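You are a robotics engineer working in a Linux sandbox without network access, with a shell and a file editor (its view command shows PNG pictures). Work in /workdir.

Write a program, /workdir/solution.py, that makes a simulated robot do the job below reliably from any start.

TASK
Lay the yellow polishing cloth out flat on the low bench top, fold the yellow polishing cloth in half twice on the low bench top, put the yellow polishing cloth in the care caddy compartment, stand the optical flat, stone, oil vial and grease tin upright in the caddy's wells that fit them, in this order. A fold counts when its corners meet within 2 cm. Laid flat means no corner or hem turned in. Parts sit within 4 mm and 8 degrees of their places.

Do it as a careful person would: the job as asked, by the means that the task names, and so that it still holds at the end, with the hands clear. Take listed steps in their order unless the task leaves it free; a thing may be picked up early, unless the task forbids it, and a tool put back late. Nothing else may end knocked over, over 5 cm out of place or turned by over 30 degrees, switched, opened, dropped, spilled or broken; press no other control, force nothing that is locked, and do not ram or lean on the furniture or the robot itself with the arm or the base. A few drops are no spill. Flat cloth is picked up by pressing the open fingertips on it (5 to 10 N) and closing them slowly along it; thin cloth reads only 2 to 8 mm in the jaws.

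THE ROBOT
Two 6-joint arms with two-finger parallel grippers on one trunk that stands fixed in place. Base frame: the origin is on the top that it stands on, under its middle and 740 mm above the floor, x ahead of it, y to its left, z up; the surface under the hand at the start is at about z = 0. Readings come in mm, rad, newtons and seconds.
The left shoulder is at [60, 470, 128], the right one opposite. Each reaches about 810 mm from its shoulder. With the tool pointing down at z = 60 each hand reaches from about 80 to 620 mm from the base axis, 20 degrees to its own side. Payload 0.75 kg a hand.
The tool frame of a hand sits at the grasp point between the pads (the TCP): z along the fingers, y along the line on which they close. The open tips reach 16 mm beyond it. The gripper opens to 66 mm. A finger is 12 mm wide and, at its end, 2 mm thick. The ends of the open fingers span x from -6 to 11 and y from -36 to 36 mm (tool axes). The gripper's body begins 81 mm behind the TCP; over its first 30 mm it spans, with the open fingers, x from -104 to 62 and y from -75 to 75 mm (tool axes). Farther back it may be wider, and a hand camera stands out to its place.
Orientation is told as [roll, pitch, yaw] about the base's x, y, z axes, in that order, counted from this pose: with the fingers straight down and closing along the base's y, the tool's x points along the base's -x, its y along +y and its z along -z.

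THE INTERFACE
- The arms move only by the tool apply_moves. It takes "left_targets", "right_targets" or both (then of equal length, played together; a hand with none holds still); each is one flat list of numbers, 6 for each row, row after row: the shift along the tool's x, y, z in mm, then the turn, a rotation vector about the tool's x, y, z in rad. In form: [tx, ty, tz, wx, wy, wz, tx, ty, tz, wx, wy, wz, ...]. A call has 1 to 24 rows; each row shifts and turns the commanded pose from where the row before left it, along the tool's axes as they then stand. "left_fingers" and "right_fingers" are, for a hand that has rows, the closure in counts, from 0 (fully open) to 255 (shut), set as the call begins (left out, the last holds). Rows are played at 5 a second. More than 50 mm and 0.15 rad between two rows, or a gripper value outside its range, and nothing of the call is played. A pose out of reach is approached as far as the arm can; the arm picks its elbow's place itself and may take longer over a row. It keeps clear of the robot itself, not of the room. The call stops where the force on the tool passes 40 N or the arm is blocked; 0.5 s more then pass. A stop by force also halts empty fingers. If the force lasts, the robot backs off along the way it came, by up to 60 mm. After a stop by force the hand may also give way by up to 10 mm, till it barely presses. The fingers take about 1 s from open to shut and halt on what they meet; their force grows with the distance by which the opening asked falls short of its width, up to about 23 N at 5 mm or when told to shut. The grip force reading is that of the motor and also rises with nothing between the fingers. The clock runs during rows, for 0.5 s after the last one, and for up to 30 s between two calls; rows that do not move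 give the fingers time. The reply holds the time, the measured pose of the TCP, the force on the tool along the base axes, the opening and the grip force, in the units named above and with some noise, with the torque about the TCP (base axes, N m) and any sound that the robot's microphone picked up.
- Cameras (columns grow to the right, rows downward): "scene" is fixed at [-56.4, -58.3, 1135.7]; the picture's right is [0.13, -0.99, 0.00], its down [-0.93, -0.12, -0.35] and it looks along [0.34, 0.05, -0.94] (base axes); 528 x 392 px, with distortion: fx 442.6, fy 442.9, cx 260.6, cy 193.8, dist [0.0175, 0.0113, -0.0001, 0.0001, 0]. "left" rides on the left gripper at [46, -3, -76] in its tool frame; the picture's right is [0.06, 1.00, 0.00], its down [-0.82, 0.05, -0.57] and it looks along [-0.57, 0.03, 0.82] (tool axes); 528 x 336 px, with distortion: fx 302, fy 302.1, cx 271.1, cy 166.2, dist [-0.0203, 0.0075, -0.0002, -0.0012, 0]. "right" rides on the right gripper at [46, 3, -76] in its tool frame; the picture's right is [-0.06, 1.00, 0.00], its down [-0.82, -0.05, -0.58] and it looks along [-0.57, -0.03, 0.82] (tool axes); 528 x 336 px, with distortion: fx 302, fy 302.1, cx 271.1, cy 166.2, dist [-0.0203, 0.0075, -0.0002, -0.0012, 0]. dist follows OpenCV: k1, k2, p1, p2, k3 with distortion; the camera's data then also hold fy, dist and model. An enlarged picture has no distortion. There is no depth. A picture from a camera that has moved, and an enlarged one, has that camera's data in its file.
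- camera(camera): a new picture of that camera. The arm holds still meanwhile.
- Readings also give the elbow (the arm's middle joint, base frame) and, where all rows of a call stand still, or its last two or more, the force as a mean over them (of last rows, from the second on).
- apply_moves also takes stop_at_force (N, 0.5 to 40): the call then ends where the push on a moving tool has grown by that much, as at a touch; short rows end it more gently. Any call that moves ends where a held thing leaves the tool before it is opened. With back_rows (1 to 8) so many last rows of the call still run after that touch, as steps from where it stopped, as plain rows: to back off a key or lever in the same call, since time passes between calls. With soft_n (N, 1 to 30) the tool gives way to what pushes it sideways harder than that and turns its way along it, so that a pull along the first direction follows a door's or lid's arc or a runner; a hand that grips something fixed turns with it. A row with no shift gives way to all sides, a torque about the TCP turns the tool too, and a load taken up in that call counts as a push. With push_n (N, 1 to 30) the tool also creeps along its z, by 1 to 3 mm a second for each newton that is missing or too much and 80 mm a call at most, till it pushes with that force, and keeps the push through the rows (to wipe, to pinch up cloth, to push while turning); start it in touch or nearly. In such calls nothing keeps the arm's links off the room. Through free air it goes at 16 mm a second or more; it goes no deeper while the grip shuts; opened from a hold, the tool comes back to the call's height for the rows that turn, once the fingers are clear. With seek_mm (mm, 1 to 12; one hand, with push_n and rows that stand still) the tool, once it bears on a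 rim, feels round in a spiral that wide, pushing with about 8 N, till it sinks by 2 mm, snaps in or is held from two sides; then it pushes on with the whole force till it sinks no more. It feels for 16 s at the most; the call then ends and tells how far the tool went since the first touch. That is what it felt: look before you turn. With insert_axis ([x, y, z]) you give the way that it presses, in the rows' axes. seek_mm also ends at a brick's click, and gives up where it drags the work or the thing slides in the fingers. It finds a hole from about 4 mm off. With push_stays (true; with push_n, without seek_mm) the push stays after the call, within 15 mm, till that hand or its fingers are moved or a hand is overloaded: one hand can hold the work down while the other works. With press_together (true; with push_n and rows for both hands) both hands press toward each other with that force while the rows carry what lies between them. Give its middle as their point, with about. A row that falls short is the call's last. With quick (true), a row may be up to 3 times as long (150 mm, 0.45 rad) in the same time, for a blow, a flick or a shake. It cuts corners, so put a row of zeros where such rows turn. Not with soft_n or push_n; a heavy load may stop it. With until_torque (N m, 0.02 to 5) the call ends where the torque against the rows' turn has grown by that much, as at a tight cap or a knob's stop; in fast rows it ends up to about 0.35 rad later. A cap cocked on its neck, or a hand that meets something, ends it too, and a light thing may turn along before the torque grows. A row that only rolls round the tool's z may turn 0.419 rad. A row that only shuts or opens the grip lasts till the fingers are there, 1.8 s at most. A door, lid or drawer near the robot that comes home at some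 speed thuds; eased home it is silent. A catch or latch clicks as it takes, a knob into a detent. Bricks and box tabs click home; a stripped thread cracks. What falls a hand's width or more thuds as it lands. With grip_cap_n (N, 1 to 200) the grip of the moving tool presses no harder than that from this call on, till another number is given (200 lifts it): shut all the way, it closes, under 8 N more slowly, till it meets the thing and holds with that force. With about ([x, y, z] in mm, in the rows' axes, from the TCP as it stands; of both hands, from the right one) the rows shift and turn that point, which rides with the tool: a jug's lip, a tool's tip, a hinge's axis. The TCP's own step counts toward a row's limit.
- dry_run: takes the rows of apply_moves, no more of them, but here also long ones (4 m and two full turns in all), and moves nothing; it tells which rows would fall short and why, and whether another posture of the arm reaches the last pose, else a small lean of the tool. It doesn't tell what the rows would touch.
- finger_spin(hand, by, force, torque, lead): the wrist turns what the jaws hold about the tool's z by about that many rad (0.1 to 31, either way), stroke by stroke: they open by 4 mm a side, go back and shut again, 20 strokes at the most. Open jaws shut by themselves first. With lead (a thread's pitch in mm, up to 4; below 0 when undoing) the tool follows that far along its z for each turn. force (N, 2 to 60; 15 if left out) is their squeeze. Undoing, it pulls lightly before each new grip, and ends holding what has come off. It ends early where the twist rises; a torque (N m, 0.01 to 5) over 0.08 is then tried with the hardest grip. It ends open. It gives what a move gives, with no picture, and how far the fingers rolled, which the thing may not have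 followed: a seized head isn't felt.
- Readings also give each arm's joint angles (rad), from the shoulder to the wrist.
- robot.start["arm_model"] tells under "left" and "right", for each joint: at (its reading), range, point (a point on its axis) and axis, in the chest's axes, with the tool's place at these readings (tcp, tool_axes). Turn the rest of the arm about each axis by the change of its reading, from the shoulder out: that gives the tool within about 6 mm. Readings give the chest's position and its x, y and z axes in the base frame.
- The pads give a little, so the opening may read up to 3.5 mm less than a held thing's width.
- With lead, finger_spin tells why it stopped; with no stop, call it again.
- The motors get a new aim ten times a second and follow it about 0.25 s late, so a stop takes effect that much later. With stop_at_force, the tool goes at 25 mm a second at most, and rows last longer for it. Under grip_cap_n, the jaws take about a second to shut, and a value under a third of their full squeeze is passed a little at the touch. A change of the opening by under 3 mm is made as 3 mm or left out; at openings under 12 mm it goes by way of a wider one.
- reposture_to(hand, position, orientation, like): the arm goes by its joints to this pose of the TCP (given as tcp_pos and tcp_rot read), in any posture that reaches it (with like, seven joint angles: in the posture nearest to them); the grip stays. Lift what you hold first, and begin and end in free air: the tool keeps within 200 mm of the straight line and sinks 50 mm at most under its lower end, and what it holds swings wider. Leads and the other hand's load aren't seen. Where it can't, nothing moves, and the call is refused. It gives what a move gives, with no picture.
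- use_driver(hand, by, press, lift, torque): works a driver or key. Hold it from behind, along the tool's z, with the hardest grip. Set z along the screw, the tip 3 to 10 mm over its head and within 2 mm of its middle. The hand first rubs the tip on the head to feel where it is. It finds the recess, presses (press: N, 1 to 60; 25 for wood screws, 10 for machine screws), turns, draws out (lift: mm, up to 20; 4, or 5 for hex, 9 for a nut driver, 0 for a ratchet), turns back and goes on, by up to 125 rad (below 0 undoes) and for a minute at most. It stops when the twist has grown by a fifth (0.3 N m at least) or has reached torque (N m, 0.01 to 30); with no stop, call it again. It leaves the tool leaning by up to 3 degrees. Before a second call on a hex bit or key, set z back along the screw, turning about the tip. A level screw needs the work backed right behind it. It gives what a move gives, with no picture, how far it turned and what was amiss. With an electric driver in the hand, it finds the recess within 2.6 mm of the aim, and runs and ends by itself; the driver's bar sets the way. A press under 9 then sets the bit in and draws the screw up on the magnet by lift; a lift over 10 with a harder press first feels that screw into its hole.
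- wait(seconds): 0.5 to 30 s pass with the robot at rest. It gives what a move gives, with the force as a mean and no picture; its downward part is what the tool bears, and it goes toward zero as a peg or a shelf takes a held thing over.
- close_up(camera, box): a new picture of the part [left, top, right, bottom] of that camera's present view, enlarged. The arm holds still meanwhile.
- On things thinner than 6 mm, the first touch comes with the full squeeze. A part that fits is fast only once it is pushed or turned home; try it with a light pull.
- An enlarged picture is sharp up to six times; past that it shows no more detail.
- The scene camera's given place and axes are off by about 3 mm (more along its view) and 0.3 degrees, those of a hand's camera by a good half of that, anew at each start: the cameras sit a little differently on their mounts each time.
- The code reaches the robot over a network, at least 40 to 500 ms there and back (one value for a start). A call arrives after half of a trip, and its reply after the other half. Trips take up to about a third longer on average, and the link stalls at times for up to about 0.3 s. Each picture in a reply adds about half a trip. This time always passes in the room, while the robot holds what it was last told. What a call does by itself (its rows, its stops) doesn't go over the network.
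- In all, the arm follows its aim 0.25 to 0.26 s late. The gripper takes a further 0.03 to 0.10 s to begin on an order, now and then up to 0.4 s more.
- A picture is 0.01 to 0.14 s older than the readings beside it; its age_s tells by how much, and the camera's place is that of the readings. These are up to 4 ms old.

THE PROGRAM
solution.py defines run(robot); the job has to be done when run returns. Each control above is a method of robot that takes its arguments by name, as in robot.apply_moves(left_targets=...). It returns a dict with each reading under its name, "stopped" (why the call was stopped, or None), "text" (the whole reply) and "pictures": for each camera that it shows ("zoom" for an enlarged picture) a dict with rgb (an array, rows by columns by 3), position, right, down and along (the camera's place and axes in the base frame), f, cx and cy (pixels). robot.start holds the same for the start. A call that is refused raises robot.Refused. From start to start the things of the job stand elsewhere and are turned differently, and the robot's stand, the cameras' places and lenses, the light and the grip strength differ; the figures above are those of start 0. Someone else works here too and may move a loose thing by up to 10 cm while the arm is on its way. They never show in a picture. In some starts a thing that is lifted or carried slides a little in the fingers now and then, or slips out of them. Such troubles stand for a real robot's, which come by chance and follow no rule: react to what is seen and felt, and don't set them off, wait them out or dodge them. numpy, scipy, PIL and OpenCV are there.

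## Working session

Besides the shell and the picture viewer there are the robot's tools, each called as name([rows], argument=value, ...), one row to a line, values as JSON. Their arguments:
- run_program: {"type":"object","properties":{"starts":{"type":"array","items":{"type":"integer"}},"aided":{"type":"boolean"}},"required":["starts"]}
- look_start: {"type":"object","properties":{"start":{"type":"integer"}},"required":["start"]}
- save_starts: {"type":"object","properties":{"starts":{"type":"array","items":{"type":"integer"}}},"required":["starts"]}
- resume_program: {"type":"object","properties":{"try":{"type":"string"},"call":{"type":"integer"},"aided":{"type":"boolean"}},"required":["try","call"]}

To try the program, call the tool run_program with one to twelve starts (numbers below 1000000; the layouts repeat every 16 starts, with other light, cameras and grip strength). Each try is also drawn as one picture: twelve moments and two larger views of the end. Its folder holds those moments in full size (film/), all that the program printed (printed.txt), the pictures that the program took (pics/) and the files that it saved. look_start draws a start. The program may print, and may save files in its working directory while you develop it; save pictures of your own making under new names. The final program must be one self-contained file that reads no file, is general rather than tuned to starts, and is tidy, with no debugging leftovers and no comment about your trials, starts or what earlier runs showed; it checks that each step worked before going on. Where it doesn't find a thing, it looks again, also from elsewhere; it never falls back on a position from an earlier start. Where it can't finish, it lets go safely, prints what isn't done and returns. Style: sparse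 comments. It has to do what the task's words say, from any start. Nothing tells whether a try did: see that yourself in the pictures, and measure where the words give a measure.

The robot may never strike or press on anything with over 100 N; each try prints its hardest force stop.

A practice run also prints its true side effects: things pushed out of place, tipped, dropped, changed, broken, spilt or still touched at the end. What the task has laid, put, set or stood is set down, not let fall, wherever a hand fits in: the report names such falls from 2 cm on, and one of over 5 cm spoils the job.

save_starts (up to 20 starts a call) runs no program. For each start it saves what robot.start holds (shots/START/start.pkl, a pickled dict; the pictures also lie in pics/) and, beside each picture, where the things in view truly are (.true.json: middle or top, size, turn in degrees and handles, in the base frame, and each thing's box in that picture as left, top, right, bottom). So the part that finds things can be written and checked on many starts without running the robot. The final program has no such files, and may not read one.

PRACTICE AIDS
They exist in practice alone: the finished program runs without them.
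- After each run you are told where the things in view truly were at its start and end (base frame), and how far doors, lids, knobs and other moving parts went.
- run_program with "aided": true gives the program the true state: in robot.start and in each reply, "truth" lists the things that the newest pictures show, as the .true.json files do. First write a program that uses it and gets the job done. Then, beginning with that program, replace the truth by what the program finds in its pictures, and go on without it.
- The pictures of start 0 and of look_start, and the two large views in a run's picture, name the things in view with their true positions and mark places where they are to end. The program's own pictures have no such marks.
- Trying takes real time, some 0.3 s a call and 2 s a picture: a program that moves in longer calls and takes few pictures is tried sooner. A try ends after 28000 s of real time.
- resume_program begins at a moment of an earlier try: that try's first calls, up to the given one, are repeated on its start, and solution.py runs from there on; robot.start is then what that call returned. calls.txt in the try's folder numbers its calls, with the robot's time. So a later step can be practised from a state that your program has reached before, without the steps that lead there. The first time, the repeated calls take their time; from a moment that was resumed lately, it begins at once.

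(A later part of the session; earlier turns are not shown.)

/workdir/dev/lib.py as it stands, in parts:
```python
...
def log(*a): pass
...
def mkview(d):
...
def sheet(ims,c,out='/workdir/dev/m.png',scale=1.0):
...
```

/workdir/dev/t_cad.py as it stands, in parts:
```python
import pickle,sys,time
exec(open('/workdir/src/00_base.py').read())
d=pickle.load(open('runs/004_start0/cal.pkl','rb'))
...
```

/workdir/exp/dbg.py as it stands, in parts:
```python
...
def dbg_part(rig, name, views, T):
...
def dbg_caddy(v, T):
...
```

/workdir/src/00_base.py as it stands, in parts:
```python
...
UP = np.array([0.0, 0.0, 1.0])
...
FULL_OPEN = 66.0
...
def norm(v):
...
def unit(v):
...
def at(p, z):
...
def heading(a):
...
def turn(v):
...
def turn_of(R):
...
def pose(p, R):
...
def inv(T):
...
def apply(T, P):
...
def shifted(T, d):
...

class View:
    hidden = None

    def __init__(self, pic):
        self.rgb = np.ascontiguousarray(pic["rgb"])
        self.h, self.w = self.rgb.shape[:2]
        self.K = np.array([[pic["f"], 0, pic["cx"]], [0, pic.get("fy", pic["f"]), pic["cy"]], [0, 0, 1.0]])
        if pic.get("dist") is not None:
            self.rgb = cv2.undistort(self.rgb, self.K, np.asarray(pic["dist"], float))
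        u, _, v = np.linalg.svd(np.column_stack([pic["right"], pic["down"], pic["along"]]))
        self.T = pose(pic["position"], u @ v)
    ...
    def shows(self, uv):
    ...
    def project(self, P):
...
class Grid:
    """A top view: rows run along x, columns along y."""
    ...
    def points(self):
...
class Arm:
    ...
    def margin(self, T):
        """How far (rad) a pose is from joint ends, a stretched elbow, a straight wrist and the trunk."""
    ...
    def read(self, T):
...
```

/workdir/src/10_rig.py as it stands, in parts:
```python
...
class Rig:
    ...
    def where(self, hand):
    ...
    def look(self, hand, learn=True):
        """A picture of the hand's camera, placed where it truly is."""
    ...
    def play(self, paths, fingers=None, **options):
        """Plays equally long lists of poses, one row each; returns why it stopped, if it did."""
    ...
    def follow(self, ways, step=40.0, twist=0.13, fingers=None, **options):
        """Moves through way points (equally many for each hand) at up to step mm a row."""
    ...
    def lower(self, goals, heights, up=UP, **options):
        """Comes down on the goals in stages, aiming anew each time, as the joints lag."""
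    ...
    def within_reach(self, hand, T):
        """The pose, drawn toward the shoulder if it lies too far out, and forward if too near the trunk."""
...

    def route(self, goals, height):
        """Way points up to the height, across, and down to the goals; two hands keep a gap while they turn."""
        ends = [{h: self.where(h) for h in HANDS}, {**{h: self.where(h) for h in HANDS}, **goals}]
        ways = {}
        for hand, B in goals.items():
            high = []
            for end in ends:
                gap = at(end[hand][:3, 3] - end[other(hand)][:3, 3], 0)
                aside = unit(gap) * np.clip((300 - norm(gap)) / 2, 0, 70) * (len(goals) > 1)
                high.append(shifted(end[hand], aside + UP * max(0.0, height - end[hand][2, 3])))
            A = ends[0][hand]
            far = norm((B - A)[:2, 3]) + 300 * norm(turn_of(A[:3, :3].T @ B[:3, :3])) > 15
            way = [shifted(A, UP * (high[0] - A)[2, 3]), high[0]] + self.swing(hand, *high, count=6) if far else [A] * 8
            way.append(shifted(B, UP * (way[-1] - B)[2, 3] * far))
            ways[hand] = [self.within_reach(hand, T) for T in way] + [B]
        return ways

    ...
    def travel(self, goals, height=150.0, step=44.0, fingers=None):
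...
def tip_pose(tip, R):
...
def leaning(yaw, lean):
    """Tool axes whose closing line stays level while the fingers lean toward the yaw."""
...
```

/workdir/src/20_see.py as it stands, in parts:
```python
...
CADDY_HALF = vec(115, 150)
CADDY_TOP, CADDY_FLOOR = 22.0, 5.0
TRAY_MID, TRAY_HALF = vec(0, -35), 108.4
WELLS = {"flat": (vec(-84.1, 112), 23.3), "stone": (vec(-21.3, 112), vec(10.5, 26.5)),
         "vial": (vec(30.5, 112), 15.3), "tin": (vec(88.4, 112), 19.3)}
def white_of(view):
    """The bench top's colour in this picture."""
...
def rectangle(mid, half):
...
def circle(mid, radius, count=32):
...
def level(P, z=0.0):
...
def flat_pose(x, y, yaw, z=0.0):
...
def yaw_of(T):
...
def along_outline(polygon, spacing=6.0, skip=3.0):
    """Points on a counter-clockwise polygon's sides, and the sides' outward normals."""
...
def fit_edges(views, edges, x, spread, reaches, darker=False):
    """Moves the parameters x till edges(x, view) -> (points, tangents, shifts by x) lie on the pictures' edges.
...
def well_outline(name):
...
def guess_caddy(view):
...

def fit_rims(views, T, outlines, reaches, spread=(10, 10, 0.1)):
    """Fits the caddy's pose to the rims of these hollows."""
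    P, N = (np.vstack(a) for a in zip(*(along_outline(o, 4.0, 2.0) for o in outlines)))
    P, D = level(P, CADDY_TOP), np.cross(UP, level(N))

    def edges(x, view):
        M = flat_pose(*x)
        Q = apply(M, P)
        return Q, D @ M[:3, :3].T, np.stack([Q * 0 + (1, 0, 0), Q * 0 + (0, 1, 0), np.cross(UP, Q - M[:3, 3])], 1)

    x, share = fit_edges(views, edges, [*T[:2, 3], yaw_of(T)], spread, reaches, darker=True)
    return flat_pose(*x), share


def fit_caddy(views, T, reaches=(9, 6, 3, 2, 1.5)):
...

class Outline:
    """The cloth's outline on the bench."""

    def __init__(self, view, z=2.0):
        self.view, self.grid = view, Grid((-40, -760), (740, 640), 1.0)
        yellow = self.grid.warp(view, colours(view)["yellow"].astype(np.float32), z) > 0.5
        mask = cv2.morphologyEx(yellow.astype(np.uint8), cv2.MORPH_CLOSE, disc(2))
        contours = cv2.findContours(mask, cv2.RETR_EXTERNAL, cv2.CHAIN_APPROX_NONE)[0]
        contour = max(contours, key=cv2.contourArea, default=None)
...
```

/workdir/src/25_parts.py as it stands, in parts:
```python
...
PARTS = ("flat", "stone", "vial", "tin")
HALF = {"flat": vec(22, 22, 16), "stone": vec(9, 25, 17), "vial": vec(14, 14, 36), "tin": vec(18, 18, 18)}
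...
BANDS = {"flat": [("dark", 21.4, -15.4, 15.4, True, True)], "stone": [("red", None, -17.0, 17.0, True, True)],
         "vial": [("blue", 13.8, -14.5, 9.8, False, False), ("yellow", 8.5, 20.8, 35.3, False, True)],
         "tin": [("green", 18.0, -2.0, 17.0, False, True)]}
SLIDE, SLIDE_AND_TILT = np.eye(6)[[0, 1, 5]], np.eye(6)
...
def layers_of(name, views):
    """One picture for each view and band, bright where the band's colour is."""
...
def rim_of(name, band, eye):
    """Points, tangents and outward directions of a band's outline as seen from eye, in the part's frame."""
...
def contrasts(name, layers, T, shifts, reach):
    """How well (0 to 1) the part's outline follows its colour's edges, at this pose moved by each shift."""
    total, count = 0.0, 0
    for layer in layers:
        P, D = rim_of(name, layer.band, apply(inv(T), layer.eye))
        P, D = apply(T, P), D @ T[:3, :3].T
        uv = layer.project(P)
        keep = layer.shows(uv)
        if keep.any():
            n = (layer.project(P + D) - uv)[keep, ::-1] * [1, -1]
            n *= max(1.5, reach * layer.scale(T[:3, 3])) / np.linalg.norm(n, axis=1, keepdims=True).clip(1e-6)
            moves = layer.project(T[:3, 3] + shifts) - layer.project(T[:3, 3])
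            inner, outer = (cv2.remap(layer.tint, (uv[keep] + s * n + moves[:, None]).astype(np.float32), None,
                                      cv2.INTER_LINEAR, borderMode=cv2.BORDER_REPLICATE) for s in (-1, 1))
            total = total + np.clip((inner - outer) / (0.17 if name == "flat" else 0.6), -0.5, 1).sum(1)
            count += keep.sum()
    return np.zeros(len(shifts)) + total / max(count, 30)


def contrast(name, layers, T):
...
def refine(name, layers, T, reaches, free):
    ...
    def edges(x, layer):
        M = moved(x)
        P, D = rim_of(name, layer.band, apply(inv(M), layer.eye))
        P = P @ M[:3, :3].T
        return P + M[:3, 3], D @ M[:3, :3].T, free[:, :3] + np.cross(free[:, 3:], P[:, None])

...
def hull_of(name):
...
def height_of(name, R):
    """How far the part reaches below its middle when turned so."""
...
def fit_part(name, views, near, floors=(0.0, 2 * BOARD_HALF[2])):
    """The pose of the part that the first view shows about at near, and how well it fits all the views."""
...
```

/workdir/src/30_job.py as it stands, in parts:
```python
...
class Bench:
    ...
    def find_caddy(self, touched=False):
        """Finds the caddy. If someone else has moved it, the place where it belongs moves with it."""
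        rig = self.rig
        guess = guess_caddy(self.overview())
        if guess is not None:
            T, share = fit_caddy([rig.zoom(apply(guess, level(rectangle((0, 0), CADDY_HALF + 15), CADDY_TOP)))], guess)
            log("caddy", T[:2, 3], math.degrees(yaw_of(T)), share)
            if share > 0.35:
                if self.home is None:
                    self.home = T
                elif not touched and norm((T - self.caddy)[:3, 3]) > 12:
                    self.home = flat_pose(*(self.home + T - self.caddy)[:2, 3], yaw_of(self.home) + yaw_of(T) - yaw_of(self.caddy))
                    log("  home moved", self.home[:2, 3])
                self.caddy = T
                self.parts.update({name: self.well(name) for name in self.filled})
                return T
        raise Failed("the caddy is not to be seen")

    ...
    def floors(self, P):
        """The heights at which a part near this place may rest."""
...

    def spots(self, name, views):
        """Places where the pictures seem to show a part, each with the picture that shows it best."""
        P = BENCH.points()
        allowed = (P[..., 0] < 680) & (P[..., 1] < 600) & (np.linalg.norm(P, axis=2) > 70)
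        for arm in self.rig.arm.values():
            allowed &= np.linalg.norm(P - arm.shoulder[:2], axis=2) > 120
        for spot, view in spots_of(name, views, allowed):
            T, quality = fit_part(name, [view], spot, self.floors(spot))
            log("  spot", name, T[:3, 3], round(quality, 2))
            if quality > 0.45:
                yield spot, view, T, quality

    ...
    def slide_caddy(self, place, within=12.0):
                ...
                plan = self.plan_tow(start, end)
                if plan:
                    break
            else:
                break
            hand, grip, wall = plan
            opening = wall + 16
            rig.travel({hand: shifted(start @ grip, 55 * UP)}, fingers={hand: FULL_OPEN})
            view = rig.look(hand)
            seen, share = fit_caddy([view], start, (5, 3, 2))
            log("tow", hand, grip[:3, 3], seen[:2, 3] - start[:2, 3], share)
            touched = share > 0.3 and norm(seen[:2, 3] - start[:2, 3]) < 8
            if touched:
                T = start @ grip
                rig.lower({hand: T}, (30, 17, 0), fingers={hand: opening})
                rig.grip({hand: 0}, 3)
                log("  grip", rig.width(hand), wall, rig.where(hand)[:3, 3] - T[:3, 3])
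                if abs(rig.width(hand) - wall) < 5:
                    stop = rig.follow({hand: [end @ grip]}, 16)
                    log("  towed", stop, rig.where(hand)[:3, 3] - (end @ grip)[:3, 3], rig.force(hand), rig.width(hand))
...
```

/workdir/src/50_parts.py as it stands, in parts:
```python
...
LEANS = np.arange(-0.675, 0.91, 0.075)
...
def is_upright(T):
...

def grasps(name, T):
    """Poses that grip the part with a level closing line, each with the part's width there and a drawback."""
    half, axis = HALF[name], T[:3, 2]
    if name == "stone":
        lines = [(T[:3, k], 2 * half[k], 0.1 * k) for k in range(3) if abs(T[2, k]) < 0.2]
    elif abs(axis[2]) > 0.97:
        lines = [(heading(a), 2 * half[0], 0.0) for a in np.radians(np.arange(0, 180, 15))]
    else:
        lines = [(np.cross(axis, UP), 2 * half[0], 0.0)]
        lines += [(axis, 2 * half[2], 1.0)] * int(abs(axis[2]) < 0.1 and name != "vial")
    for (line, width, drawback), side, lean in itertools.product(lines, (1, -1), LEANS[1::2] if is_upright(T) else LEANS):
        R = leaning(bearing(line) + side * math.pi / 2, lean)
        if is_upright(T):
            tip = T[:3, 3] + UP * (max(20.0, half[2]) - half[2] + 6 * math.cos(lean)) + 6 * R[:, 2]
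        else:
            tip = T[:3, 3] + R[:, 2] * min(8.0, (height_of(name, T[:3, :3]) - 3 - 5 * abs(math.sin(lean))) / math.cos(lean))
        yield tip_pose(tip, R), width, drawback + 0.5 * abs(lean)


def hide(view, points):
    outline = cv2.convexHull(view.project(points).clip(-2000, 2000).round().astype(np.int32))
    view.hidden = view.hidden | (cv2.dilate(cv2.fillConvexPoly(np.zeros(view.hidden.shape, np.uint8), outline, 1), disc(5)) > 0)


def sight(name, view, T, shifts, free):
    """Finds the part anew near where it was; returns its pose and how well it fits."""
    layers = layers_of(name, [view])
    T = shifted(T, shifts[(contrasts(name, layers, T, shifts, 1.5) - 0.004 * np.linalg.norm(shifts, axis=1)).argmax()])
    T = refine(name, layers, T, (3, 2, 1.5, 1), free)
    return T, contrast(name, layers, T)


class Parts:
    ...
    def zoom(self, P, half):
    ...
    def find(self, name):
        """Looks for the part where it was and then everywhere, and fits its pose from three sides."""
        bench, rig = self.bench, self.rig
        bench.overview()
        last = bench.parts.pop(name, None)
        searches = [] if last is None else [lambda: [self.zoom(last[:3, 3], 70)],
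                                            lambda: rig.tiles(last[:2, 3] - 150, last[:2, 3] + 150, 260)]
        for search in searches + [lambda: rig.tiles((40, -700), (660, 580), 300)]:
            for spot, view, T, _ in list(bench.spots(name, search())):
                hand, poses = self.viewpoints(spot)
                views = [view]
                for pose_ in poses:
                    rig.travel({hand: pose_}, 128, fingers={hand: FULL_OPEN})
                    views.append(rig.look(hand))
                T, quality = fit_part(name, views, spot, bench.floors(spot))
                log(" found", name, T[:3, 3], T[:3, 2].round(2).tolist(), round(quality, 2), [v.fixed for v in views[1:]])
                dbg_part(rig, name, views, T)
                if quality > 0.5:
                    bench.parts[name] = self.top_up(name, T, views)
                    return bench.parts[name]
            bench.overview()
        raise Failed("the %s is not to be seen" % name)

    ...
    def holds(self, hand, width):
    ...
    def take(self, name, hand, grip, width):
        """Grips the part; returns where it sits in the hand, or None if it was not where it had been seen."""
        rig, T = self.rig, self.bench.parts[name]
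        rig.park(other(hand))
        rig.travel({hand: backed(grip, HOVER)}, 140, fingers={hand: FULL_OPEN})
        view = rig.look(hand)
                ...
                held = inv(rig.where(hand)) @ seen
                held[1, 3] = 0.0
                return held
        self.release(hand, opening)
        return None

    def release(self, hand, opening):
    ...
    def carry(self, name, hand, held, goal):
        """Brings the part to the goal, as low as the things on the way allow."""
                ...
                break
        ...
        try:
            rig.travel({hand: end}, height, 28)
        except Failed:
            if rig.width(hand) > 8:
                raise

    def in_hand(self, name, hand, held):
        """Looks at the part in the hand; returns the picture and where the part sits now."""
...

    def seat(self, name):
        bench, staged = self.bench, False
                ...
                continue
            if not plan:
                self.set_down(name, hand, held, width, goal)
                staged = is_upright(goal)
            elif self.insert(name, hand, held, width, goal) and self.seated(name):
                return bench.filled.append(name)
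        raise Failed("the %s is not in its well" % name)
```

View /workdir/dev/m1.png

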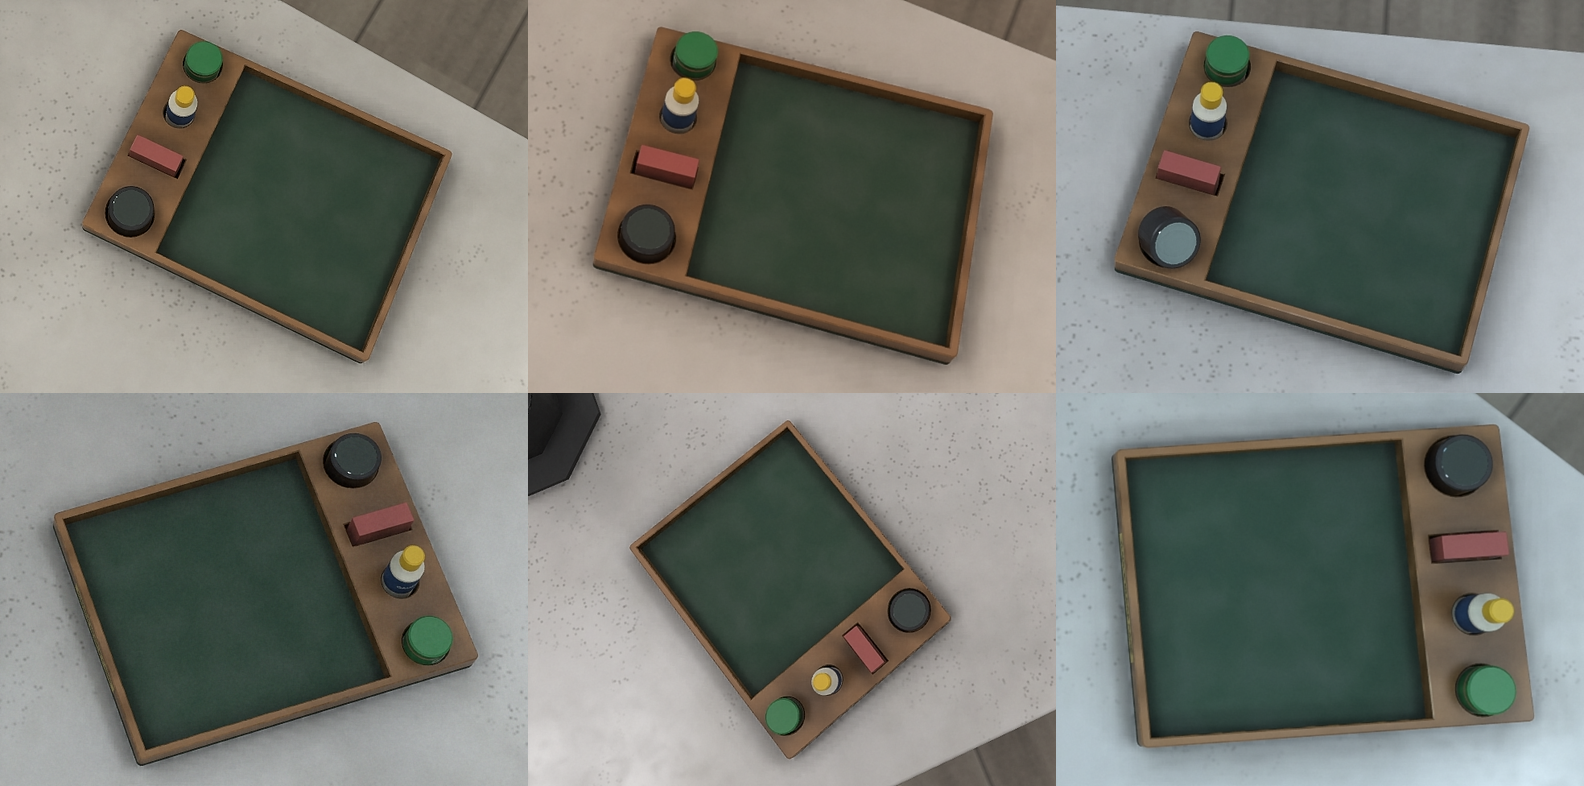

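View /workdir/dev/m.png

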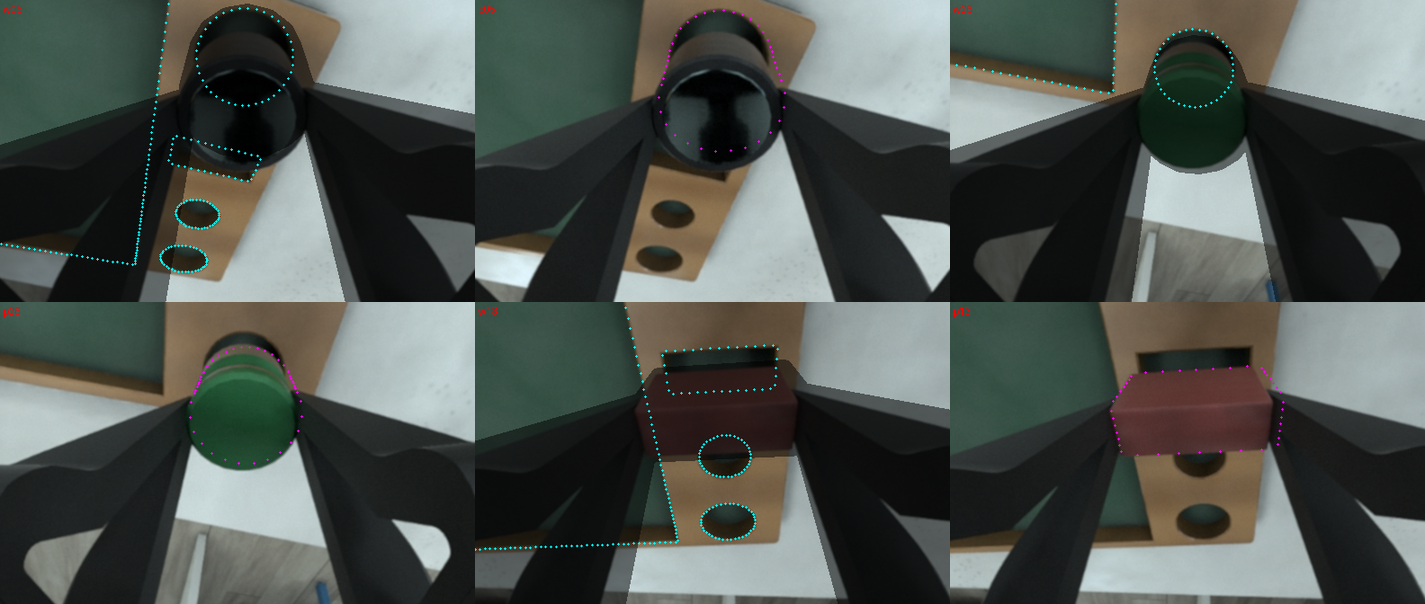

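```bash
cd /workdir; grep -A8 "DONE flat" runs/065_start7/log.txt | cut -c1-150; echo; grep -E "^caddy|home moved|^ move|^  well|sought|truth" runs/065_start13/log.txt | cut -c1-110 | sed -n '8,60p' | grep -v "truth" ; grep -h -B1 -A3 "^travel" runs/065_start3/log.txt | cut -c1-220 | head -40
```

```text
DONE flat 146 254.6
  spot stone [250.6 339.9  27. ] 0.46
 found stone [249.5 338.2  28.3] [-0.54, 0.02, 0.84] 0.96 [True, True]
    truth [248.0, 340.0, 29.0] 69.0 33 p07
  top 0.0 0.53
FAILED stone Traceback (most recent call last):
  File "solution.py", line 2113, in main
    parts.seat(name)
    ~~~~~~~~~~^^^^^^

 move flat right True [274.  -0.  20.] [-0.0, -0.0, -1.0] [ 534.8 -521.5   21. ] t 180.9
  well [ 0.6 -0.  -0. ] 0.1 0.75
  sought [ 0.3 -2.7  1.8] time_s: 218.2
 move stone left False [189.  227.2   3. ] [-0.0, 0.0, -1.0] [274.   0.   9.] t 325.8
 move stone right False [275.1  -1.2   5.8] [0.12, 0.55, -0.83] [274.   0.  17.] t 374.0
caddy [ 396.6 -523.4] -126.17925664152587 0.7526881720430108
 move stone right True [274.  -0.  20.] [-0.0, -0.0, -1.0] [ 499.5 -572.3   22. ] t 412.9
 move stone right False [274.2  -2.8   5.8] [0.17, 0.54, -0.83] [262. -12.  17.] t 444.8
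caddy [ 396.5 -523.4] -126.17874886533704 0.7553763440860215
 move stone right True [262. -12.  20.] [-0.0, -0.0, -1.0] [ 499.5 -572.3   22. ] t 485.1
  well [ 1.4 -2.9  0. ] 1.1 0.09
caddy [ 405.  -539.5] -130.51098129464137 0.6989247311827957
  home moved [ 404.1 -179.9]
 move stone right True [262.5 -11.9  20. ] [0.0, -0.0, -1.0] [ 504.  -596.1   22. ] t 558.0
  well [ 0.5 -3.5  0. ] 1.7 0.17
caddy [ 414.2 -553. ] -134.01794954656998 0.6827956989247311
  home moved [ 413.3 -193.4]
 move stone right True [263.5  -9.5  20. ] [0.0, 0.0, -1.0] [ 509.5 -615.5   22. ] t 632.5
  well [ 2.  -2.2 -0. ] -2.7 0.11
caddy [ 423.2 -563.7] -136.5882563408226 0.7231182795698925
  home moved [ 422.2 -204. ]
 move stone right True [263.9  -8.   20. ] [0.0, -0.0, -1.0] [ 515.6 -630.4   22. ] t 714.6
  well [ 4.  -7.1  0. ] -0.3 0.19
caddy [ 429.6 -572.4] -138.62338823192985 0.7231182795698925
 move stone right True [266.6  -7.7  20. ] [0.11, 0.1, -0.99] [ 519.6 -642.3   22. ] t 794.8
    STOP 104 stopped in row 1 (left hand): the held thing left the tool; the commanded pose is now the measured one [0.0, 22.8]
travel stopped in row 1 (left hand): the held thing left the tool; the commanded pose is now the measured one {'left': (array([274.5,  -2. ,  57.3]), array([279.9,  -0.6,  96.8]))}
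caddy [ 410.6 -456.3] 10.511200302274053 0.8790322580645161
 move flat right True [274.  -0.  20.] [-0.0, -0.0, -1.0] [ 307.5 -361.5   21. ] t 180.8
  hover [-6.4  6.4  0. ] 0 0.12 True
--
    truth [268.0, 195.0, 18.0] 16.0 90 p32
travel fell short {'left': (array([204.2, 721.8, 250. ]), array([358.9, 221.5, 147.9]))}
detour the left hand cannot reach [359. 221. 230.]
  spot tin [224.5 183.3  18. ] 0.6
 found tin [224.5 183.1  18. ] [-0.26, 0.97, 0.0] 0.86 [True, True]
--
    STOP 493 stopped in row 19 (right hand): the held thing left the tool; the commanded pose is now the measured one [56.2, 0.0]
travel stopped in row 19 (right hand): the held thing left the tool; the commanded pose is now the measured one {'right': (array([277.5,   6. ,  54.9]), array([305.8, -41.9,  93.9]))}
detour the right hand cannot reach [272.  -5.  78.]
SHORT right [253.2 -47.4 177.6] [254.8 -40.7 146.4] call 498 ['stops so far: 1, the hardest at 44 N']
travel fell short {'right': (array([ 204.2, -721.4,  250. ]), array([252.4, -46.4, 155.8]))}
detour the right hand cannot reach [241. -71. 230.]
  spot tin [ 303.  -138.3   18. ] 0.62
 found tin [ 303.1 -138.4   18. ] [-0.64, -0.77, 0.0] 0.85 [True, True]
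```

```bash
cd /workdir; python3 - <<'EOF'
def sub(p, pairs):
    s=open(p).read()
    for a,b in pairs:
        assert s.count(a)==1, (p, s.count(a), a)
        s=s.replace(a,b)
    open(p,'w').write(s)
sub('src/00_base.py',[("class View:\n    hidden = None\n","class View:\n    hidden, floor = None, -np.inf\n")])
sub('src/25_parts.py',[("        keep = layer.shows(uv)\n        if keep.any():","        keep = layer.shows(uv) & (P[:, 2] > layer.floor)\n        if keep.any():"),
("""        P = P @ M[:3, :3].T
        return P + M[:3, 3], D @ M[:3, :3].T,""","""        keep = apply(M, P)[:, 2] > layer.floor
        P = P[keep] @ M[:3, :3].T
        return P + M[:3, 3], D[keep] @ M[:3, :3].T,"""),
("total / max(count, 30)","total / max(count, 30 if layers[0].floor < 0 else 14)")])
sub('src/30_job.py',[("norm((T - self.caddy)[:3, 3]) > 12:","norm((T - self.caddy)[:3, 3]) > 25:")])
sub('src/10_rig.py',[("""    def route(self, goals, height):""","""    def eased(self, hand, T):
        \"\"\"The pose brought within reach, and leaning no more than the wrist allows there.\"\"\"
        lean = np.cross(T[:3, 2], -UP)
        options = [self.within_reach(hand, pose(T[:3, 3], turn(s * lean) @ T[:3, :3])) for s in np.linspace(0, 1, 6)]
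        return next((B for B in options if self.arm[hand].margin(B) > 0), options[0])

    def route(self, goals, height):"""),
("            ways[hand] = [self.within_reach(hand, T) for T in way] + [B]","            ways[hand] = [self.eased(hand, T) if far else T for T in way] + [B]")])
s=open('src/50_parts.py').read()
a=s.index('def grasps('); b=s.index('def hide(')
s=s[:a]+'''def grasps(name, T):
    """Poses that grip the part, each with the part's width there and a drawback."""
    half, axis = HALF[name], T[:3, 2]
    if name == "stone":
        lines = [(T[:3, k], 2 * half[k], 0.1 * k + abs(T[2, k])) for k in range(3) if abs(T[2, k]) < 0.6]
    elif is_upright(T):
        lines = [(heading(a), 2 * half[0], 0.0) for a in np.radians(np.arange(0, 180, 15))]
    else:
        lines = [(unit(np.cross(axis, UP)), 2 * half[0], 0.0)] if axis[2] > -0.97 else [(heading(a), 2 * half[0], 0.0) for a in range(3)]
        lines += [(axis, 2 * half[2], 1.0)] * int(abs(axis[2]) < 0.1 and name != "vial")
    for (line, width, drawback), side, lean in itertools.product(lines, (1, -1), LEANS[1::2] if is_upright(T) else LEANS):
        y, z = side * line, unit(line[2] * line - UP)
        R = turn(-lean * y) @ np.column_stack([np.cross(y, z), y, z])
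        if is_upright(T):
            tip = T[:3, 3] + UP * (max(20.0, half[2]) - half[2] + 6 * math.cos(lean)) + 6 * R[:, 2]
            yield tip_pose(tip, R), width, drawback + 0.5 * abs(lean)
            continue
        room = T[2, 3] - 3 - 5 * abs(R[2, 0]) - abs(line[2]) * (width / 2 + 8)
        deepest = min(8.0, (min(room, height_of(name, T[:3, :3]) - 3 - 5 * abs(R[2, 0]))) / -R[2, 2])
        for depth in (deepest, deepest - 6, deepest - 11):
            if depth > -4:
                yield tip_pose(T[:3, 3] + depth * R[:, 2], R), width, drawback + 0.5 * abs(lean) + 0.12 * (deepest - depth)


'''+s[b:]
open('src/50_parts.py','w').write(s)
sub('src/50_parts.py',[
("""                T, quality = fit_part(name, views, spot, bench.floors(spot))
                log(" found\"""","""                for view in views:
                    view.floor = bench.sill(spot)
                T, quality = fit_part(name, views, spot, bench.floors(spot))
                log(" found\""""),
("""                held[1, 3] = 0.0
                return held
""","""                held[1, 3] = 0.0
                return self.in_hand(name, hand, held, SLIDE, 0.0)
"""),
("""        view = rig.look(hand)
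        seen, quality = sight(name, view, T, level(Grid((-8, -8), (9, 9)).points().reshape(-1, 2)), SLIDE)
""","""        view = rig.look(hand)
        view.floor = self.bench.sill(T[:3, 3])
        seen, quality = sight(name, view, T, 8, SLIDE)
"""),
('''def sight(name, view, T, shifts, free):
    """Finds the part anew near where it was; returns its pose and how well it fits."""
    layers = layers_of(name, [view])
''','''def sight(name, view, T, reach, free):
    """Finds the part anew within reach of where it was; returns its pose and how well it fits."""
    layers = layers_of(name, [view])
    shifts = Grid((-reach, -reach), (reach + 1, reach + 1)).points().reshape(-1, 2) @ free[:2, :3]
'''),
("""        try:
            rig.travel({hand: end}, height, 28)
        except Failed:
            if rig.width(hand) > 8:
                raise
""","""        try:
            rig.travel({hand: end}, height, 28)
        except Failed:
            if rig.width(hand) > 8:
                raise
"""),
("""            if not plan:
                self.set_down(name, hand, held, width, goal)
                staged = is_upright(goal)
""","""            if not plan:
                staged = self.set_down(name, hand, held, width, goal) and is_upright(goal)
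"""),
("[:16]:","[:24]:"),
])
s=open('src/50_parts.py').read()
a=s.index('    def in_hand('); b=s.index('    def seat(self')
s=s[:a]+'''    def in_hand(self, name, hand, held, free, gain):
        """Where the part sits in the hand: as before, unless the camera shows a place that fits better by gain."""
        view = self.rig.look(hand)
        T = self.rig.where(hand)
        before = contrast(name, layers_of(name, [view]), T @ held)
        seen, quality = sight(name, view, T @ held, 8 if gain else 2, free)
        D = inv(T) @ seen
        log("  held", (D - held)[:3, 3], round(math.degrees(norm(turn_of(D[:3, :3] @ held[:3, :3].T))), 1), round(before, 2), round(quality, 2), view.fixed, self.rig.width(hand))
        dbg_part(self.rig, name, [view], seen)
        return inv(T) @ seen if quality > max(0.55 + gain, before + gain) else held

    def set_down(self, name, hand, held, width, goal):
        rig = self.rig
        self.carry(name, hand, held, shifted(goal, 22 * UP))
        holding = self.holds(hand, width)
        if holding:
            x, y, z = rig.where(hand)[:3, :3].T
            held = self.in_hand(name, hand, held, np.array([[*x, 0, 0, 0], [*z, 0, 0, 0], [0, 0, 0, *y]]), 0.15)
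            rig.lower({hand: goal @ inv(held)}, (12, 4, 0, -1))
            log("  down", (rig.where(hand) @ held - goal)[:3, 3])
        self.bench.parts[name] = goal
        self.release(hand, width + 20)
        return holding

    def sink(self, hand, T):
        """Lets the hand down to the pose, feeling for the well if the part bears on its rim."""
        rig, down = self.rig, (-T[2, :3]).tolist()
        above = lambda: (rig.where(hand) - T)[2, 3]
        for _ in range(3):
            before = above()
            rig.play({hand: [None] * 10}, push_n=4, insert_axis=down)
            log("  pushed", (rig.where(hand) - T)[:3, 3])
            if above() < 2 or above() > before - 2:
                break
        if above() > 4:
            rig.play({hand: [None] * 5}, push_n=8, seek_mm=4, insert_axis=down)
            log("  sought", (rig.where(hand) - T)[:3, 3], rig.state["stopped"])
        return above() < 9

    def insert(self, name, hand, held, width, goal):
        """Puts the part in its well, which it finds from the hand; returns whether it went down to the floor."""
        rig, bench, depth = self.rig, self.bench, CADDY_TOP - CADDY_FLOOR
        self.carry(name, hand, held, shifted(goal, (depth + 20) * UP))
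        if not self.holds(hand, width):
            self.release(hand, FULL_OPEN)
            return False
        view = rig.look(hand)
        for other_name, T in {**bench.parts, name: rig.where(hand) @ held}.items():
            if norm(T[:3, 3] - goal[:3, 3]) < 200:
                hide(view, apply(T, hull_of(other_name)))
        caddy, share = fit_caddy([view], bench.caddy, (5, 3, 2, 1.2))
        seen = caddy @ inv(bench.caddy) @ goal
        log("  well", (seen - goal)[:3, 3], round(math.degrees(yaw_of(caddy) - yaw_of(bench.caddy)), 1), round(share, 2))
        dbg_caddy(view, caddy)
        if share > 0.25 and norm((seen - goal)[:3, 3]) < 9:
            T = seen @ inv(held)
            rig.lower({hand: T}, (depth + 12, depth + 7, depth + 3))
            log("  above", (rig.where(hand) - T)[:3, 3])
            if self.sink(hand, T):
                bench.parts[name] = goal
                self.release(hand, width + 8)
                return True
        rig.follow({hand: [rig.within_reach(hand, shifted(rig.where(hand), 40 * UP))]}, 14)
        self.set_down(name, hand, held, width, self.taken_from)
        return False

    def seated(self, name):
        """Whether the scene camera shows the part upright on its well's floor."""
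        well = self.bench.well(name)
        view = self.zoom(well[:3, 3], 50)
        view.floor = CADDY_TOP + 2
        T, quality = sight(name, view, well, 6, SLIDE)
        log(" seated", name, (T - well)[:3, 3], round(quality, 2))
        return quality > 0.35 and norm((T - well)[:3, 3]) < 4.5

'''+s[b:]
s=s.replace('''            elif self.insert(name, hand, held, width, goal) and self.seated(name):
                return bench.filled.append(name)
''','''            elif self.insert(name, hand, held, width, goal):
                bench.find_caddy()
                if self.seated(name):
                    return bench.filled.append(name)
''')
open('src/50_parts.py','w').write(s)
sub('src/30_job.py',[('''    def spots(self, name, views):''','''    def sill(self, P):
        """The height below which a part at this place is hidden in a well."""
        return CADDY_TOP + 2 if any(norm((self.well(name)[:3, 3] - P)[:2]) < 20 for name in WELLS) else -np.inf

    def spots(self, name, views):'''),
("""            T, quality = fit_part(name, [view], spot, self.floors(spot))
""","""            view = copy.copy(view)
            view.floor = self.sill(spot)
            T, quality = fit_part(name, [view], spot, self.floors(spot))
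""")])
EOF
cat > dev/seated.py <<'EOF'
from lib import *
import json
def load(f,white=None):
    j=json.load(open(f[:-4]+'.json')); j['rgb']=cv2.imread(f)[...,::-1]; v=View(j); v.white=white_of(v) if white is None else white; return v
for s in (1,3,4,5,7,9,11,13,14):
    d=f'/workdir/runs/065_start{s}/pics/'
    sc=load(sorted(glob.glob(d+'*_scene.png'))[-1]); g=guess_caddy(sc)
    v=load(sorted(glob.glob(d+'*_zoom.png'))[-1],sc.white); C,share=fit_caddy([v],g); v.floor=24
    out=[]
    for n in PARTS:
        w=C@flat_pose(*WELLS[n][0],0,CADDY_FLOOR+HALF[n][2]); T,q=sight(n,v,w,6,SLIDE); out.append('%s %.1f %.2f'%(n,norm((T-w)[:3,3]),q))
    print(s,round(share,2),out)
EOF
cd dev; python3 seated.py; python3 - <<'EOF'
from lib import *
print(np.round(leaning(0.3,0.5),2)); y=heading(0.3+math.pi/2); z=-UP; print(np.round(turn(-0.5*y)@np.column_stack([np.cross(y,z),y,z]),2))
EOF
python3 pplan.py | cut -c1-150 | sed -n '4,14p'
```

```text
1 0.45 ['flat 3.2 0.44', 'stone 1.7 1.00', 'vial 2.5 0.64', 'tin 0.8 1.00']
3 0.69 ['flat 2.2 0.51', 'stone 3.4 0.75', 'vial 2.8 0.59', 'tin 2.7 1.00']
4 0.38 ['flat 5.3 0.66', 'stone 2.1 1.00', 'vial 1.0 0.67', 'tin 2.6 1.00']
5 0.67 ['flat 2.3 0.68', 'stone 2.4 1.00', 'vial 1.9 0.68', 'tin 0.4 1.00']
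7 0.47 ['flat 0.9 0.47', 'stone 0.0 0.00', 'vial 1.1 0.72', 'tin 0.7 1.00']
9 0.43 ['flat 1.9 0.47', 'stone 1.4 1.00', 'vial 2.7 0.64', 'tin 1.8 1.00']
11 0.44 ['flat 2.6 0.26', 'stone 3.1 1.00', 'vial 1.8 0.51', 'tin 2.3 0.93']
13 0.44 ['flat 2.7 0.48', 'stone 2.5 0.86', 'vial 0.7 0.63', 'tin 1.3 0.98']
14 0.35 ['flat 2.6 0.63', 'stone 2.2 1.00', 'vial 1.8 0.66', 'tin 1.1 1.00']
[[-0.84 -0.3   0.46]
 [-0.26  0.96  0.14]
 [-0.48  0.   -0.88]]
[[-0.84 -0.3   0.46]
 [-0.26  0.96  0.14]
 [-0.48  0.   -0.88]]
3 fl:lU -0/-0 fl:r* -0/-0 st:lU -0/-0 st:r* -0/-0 vi:lL -0/-0 vi:lU 43/-47 vi:r* -0/-0 ti:lU -34/56 ti:r* -0/-0 7s
4 fl:lU -39/51 fl:r* -0/-0 st:lU -9/-9 st:r* -0/-0 vi:lU -39/51 vi:r* -0/-0 ti:lU -0/-0 ti:r* -0/-0 6s
5 fl:lU -39/-2 fl:r* -0/-0 st:lU -39/51 st:r* -0/-0 vi:lU -0/-0 vi:r* -0/-0 ti:lU -0/-0 ti:r* -0/-0 7s
6 fl:lU -0/-0 fl:r* -0/-0 st:lU -0/-0 st:r* -0/-0 vi:lL -0/-0 vi:rU 43/-47 vi:r* -0/-0 ti:lU -0/-0 ti:r* -0/-0 8s
7 fl:lU -0/-0 fl:r* -0/-0 st:lU 26/-8 st:r* -0/-0 vi:lU -34/56 vi:r* -0/-0 ti:lU -39/51 ti:r* -0/-0 5s
8 fl:lU -0/-0 fl:r* -0/-0 st:lU -0/-0 st:r* -0/-0 vi:lU -0/-0 vi:r* -0/-0 ti:lU -0/-0 ti:r* -0/-0 8s
9 fl:lU -0/-0 fl:r* -0/-0 st:lU -39/51 st:r* -0/-0 vi:lU -0/-0 vi:r* -0/-0 ti:lL -9/-9 ti:lU 52/-38 ti:r* -0/-0 7s
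10 fl:lU -0/-0 fl:r* -0/-0 st:lL 4/4 st:lU 52/-38 st:r* -0/-0 vi:lU -0/-0 vi:r* -0/-0 ti:lU -0/-0 ti:r* -0/-0 9s
11 fl:lL -13/-13 fl:lU 52/-38 fl:r* -0/-0 st:lU -39/51 st:r* -0/-0 vi:lU -0/-0 vi:r* -0/-0 ti:lU -0/-0 ti:r* -0/-0 8s
12 fl:lU -39/51 fl:r* -0/-0 st:lU -0/-0 st:r* -0/-0 vi:lU -34/56 vi:r* -0/-0 ti:lU -0/-0 ti:r* -0/-0 6s
13 fl:lU -39/51 fl:r* -0/-0 st:lL -0/-0 st:rU 52/-38 st:r* -0/-0 vi:lU -39/51 vi:r* -0/-0 ti:lU -0/-0 ti:r* -0/-0 6s
```

```bash
cd /workdir; cat > dev/sub.py <<'EOF'
def sub(p, pairs):
    p='/workdir/'+p; s=open(p).read()
    for a,b in pairs:
        assert s.count(a)==1, (p, s.count(a), a)
        s=s.replace(a,b)
    open(p,'w').write(s)
def between(p, a, b, new):
    p='/workdir/'+p; s=open(p).read()
    i=s.index(a); j=s.index(b,i) if b else len(s)
    open(p,'w').write(s[:i]+new+s[j:])
EOF
cd dev; python3 - <<'EOF'
from sub import *
between('src/20_see.py','def fit_rims(','class Outline:','''def fit_caddy(views, T, filled=(), reaches=(9, 6, 3, 2, 1.5)):
    """Fits the caddy's pose to the rims of its empty hollows, and to its far sides."""
    hollows = [rectangle(TRAY_MID, TRAY_HALF)] + [well_outline(name) for name in WELLS if name not in filled]
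    rims, normals = (np.vstack(a) for a in zip(*(along_outline(hollow, 4.0, 2.0) for hollow in hollows)))
    sides, outward = along_outline(rectangle((0, 0), CADDY_HALF), 4.0, 10.0)

    def edges(x, view):
        M = flat_pose(*x)
        far = ((apply(inv(M), view.eye)[:2] - sides) * outward).sum(1) < 0
        P = apply(M, level(np.vstack([rims, sides[far]]), CADDY_TOP))
        D = np.cross(UP, level(np.vstack([normals, outward[far]]))) @ M[:3, :3].T
        return P, D, np.stack([P * 0 + (1, 0, 0), P * 0 + (0, 1, 0), np.cross(UP, P - M[:3, 3])], 1)

    x, share = fit_edges(views, edges, [*T[:2, 3], yaw_of(T)], (10, 10, 0.1), reaches, darker=True)
    return flat_pose(*x), share


''')
sub('src/30_job.py',[("CADDY_TOP)))], guess)","CADDY_TOP)))], guess, self.filled)"),("fit_caddy([view], start, (5, 3, 2))","fit_caddy([view], start, self.filled, (5, 3, 2))")])
sub('src/50_parts.py',[("fit_caddy([view], bench.caddy, (5, 3, 2, 1.2))","fit_caddy([view], bench.caddy, bench.filled, (5, 3, 2, 1.2))"),
 ("return above() < 9","return above() < 8"),("if self.sink(hand, T):","if self.sink(hand, T) and self.holds(hand, width):"),
 ("quality > 0.35 and norm((T - well)[:3, 3]) < 4.5","quality > (0.15 if name == \"flat\" else 0.4) and norm((T - well)[:3, 3]) < 4.5")])
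EOF
sed -i 's/fit_caddy(\[v\],g)/fit_caddy([v],g,PARTS)/' seated.py; python3 seated.py; cat > wfit.py <<'EOF'
from lib import *
for f in sorted(glob.glob('/workdir/runs/065_start*/w*.pkl'))[::3]:
    d,T=pickle.load(open(f,'rb')); v=mkview(d); C,s=fit_caddy([v],T,(),(5,3,2,1.2))
    w=[apply(C,at(WELLS[n][0],0))-apply(T,at(WELLS[n][0],0)) for n in ('flat','tin')]
    print(f[-16:],round(s,2),w[0][:2],w[1][:2])
EOF
python3 wfit.py
```

```text
1 0.51 ['flat 4.4 0.44', 'stone 1.0 1.00', 'vial 4.1 0.64', 'tin 1.8 1.00']
3 0.84 ['flat 2.3 0.51', 'stone 2.8 0.67', 'vial 2.9 0.59', 'tin 2.7 1.00']
4 0.61 ['flat 4.4 0.60', 'stone 1.6 1.00', 'vial 0.9 0.67', 'tin 2.3 1.00']
5 0.92 ['flat 2.4 0.68', 'stone 2.1 1.00', 'vial 1.3 0.68', 'tin 1.0 1.00']
7 0.79 ['flat 1.3 0.47', 'stone 0.0 0.00', 'vial 0.7 0.72', 'tin 1.2 1.00']
9 0.66 ['flat 2.4 0.46', 'stone 1.8 1.00', 'vial 2.9 0.64', 'tin 0.9 1.00']
11 0.61 ['flat 3.2 0.38', 'stone 3.2 0.99', 'vial 1.4 0.51', 'tin 2.7 0.86']
13 0.65 ['flat 2.4 0.49', 'stone 2.4 0.96', 'vial 0.5 0.63', 'tin 1.3 0.99']
14 0.64 ['flat 3.8 0.63', 'stone 3.3 1.00', 'vial 1.7 0.66', 'tin 0.6 1.00']
5_start1/w05.pkl 0.62 [-0.14 -0.04] [-0.07 -0.68]
5_start1/w21.pkl 0.58 [ 0.04 -0.42] [ 0.02 -0.21]
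_start11/w15.pkl 0.31 [ 0.16 -0.15] [ 0.05 -0.19]
_start13/w05.pkl 0.9 [-0.04 -0.  ] [-0.11  0.04]
_start13/w29.pkl 0.12 [ 2.66 -2.95] [ 0.09 -0.16]
_start13/w42.pkl 0.59 [0.07 0.04] [-0.02  0.14]
_start14/w05.pkl 0.51 [ 1.5  -0.89] [ 1.35 -1.13]
_start14/w21.pkl 0.67 [-1.52 -1.77] [-0.36  0.12]
5_start3/w22.pkl 0.71 [-0.25 -0.19] [-0.25 -0.19]
5_start3/w45.pkl 0.9 [-0.12  0.29] [-0.03 -0.15]
5_start4/w15.pkl 0.63 [-0.06  0.03] [-0.08 -0.09]
5_start5/w07.pkl 0.91 [1.02 0.25] [ 2.07 -1.66]
5_start5/w23.pkl 0.59 [ 0.85 -1.74] [-0.18  0.15]
5_start7/w19.pkl 0.71 [-4.04 -0.89] [-0.77  0.35]
5_start9/w11.pkl 0.73 [-0.13  0.01] [-0.14 -0.07]
```

```bash
cd /workdir/dev; cat >> seated.py <<'EOF'
    if s in (1,14):
        k=2; im=cv2.resize(v.rgb,None,fx=k,fy=k,interpolation=cv2.INTER_CUBIC)
        for o in [rectangle(TRAY_MID, TRAY_HALF),rectangle((0,0),CADDY_HALF)]:
            for q in v.project(apply(C, level(along_outline(o, 8.0, 2.0)[0], CADDY_TOP))): cv2.circle(im,(int(k*q[0]+1),int(k*q[1]+1)),1,(0,255,255),-1)
        for n in PARTS:
            w=C@flat_pose(*WELLS[n][0],0,CADDY_FLOOR+HALF[n][2])
            for b in BANDS[n]:
                for q in v.project(apply(w,rim_of(n,b,apply(inv(w),v.eye))[0])): cv2.circle(im,(int(k*q[0]+1),int(k*q[1]+1)),1,(255,0,255),-1)
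        ims=globals().get('ims',[])+[im[30:760,130:960]]
sheet(ims,2)
EOF
python3 seated.py >/dev/null
```

```text
(no output)
```

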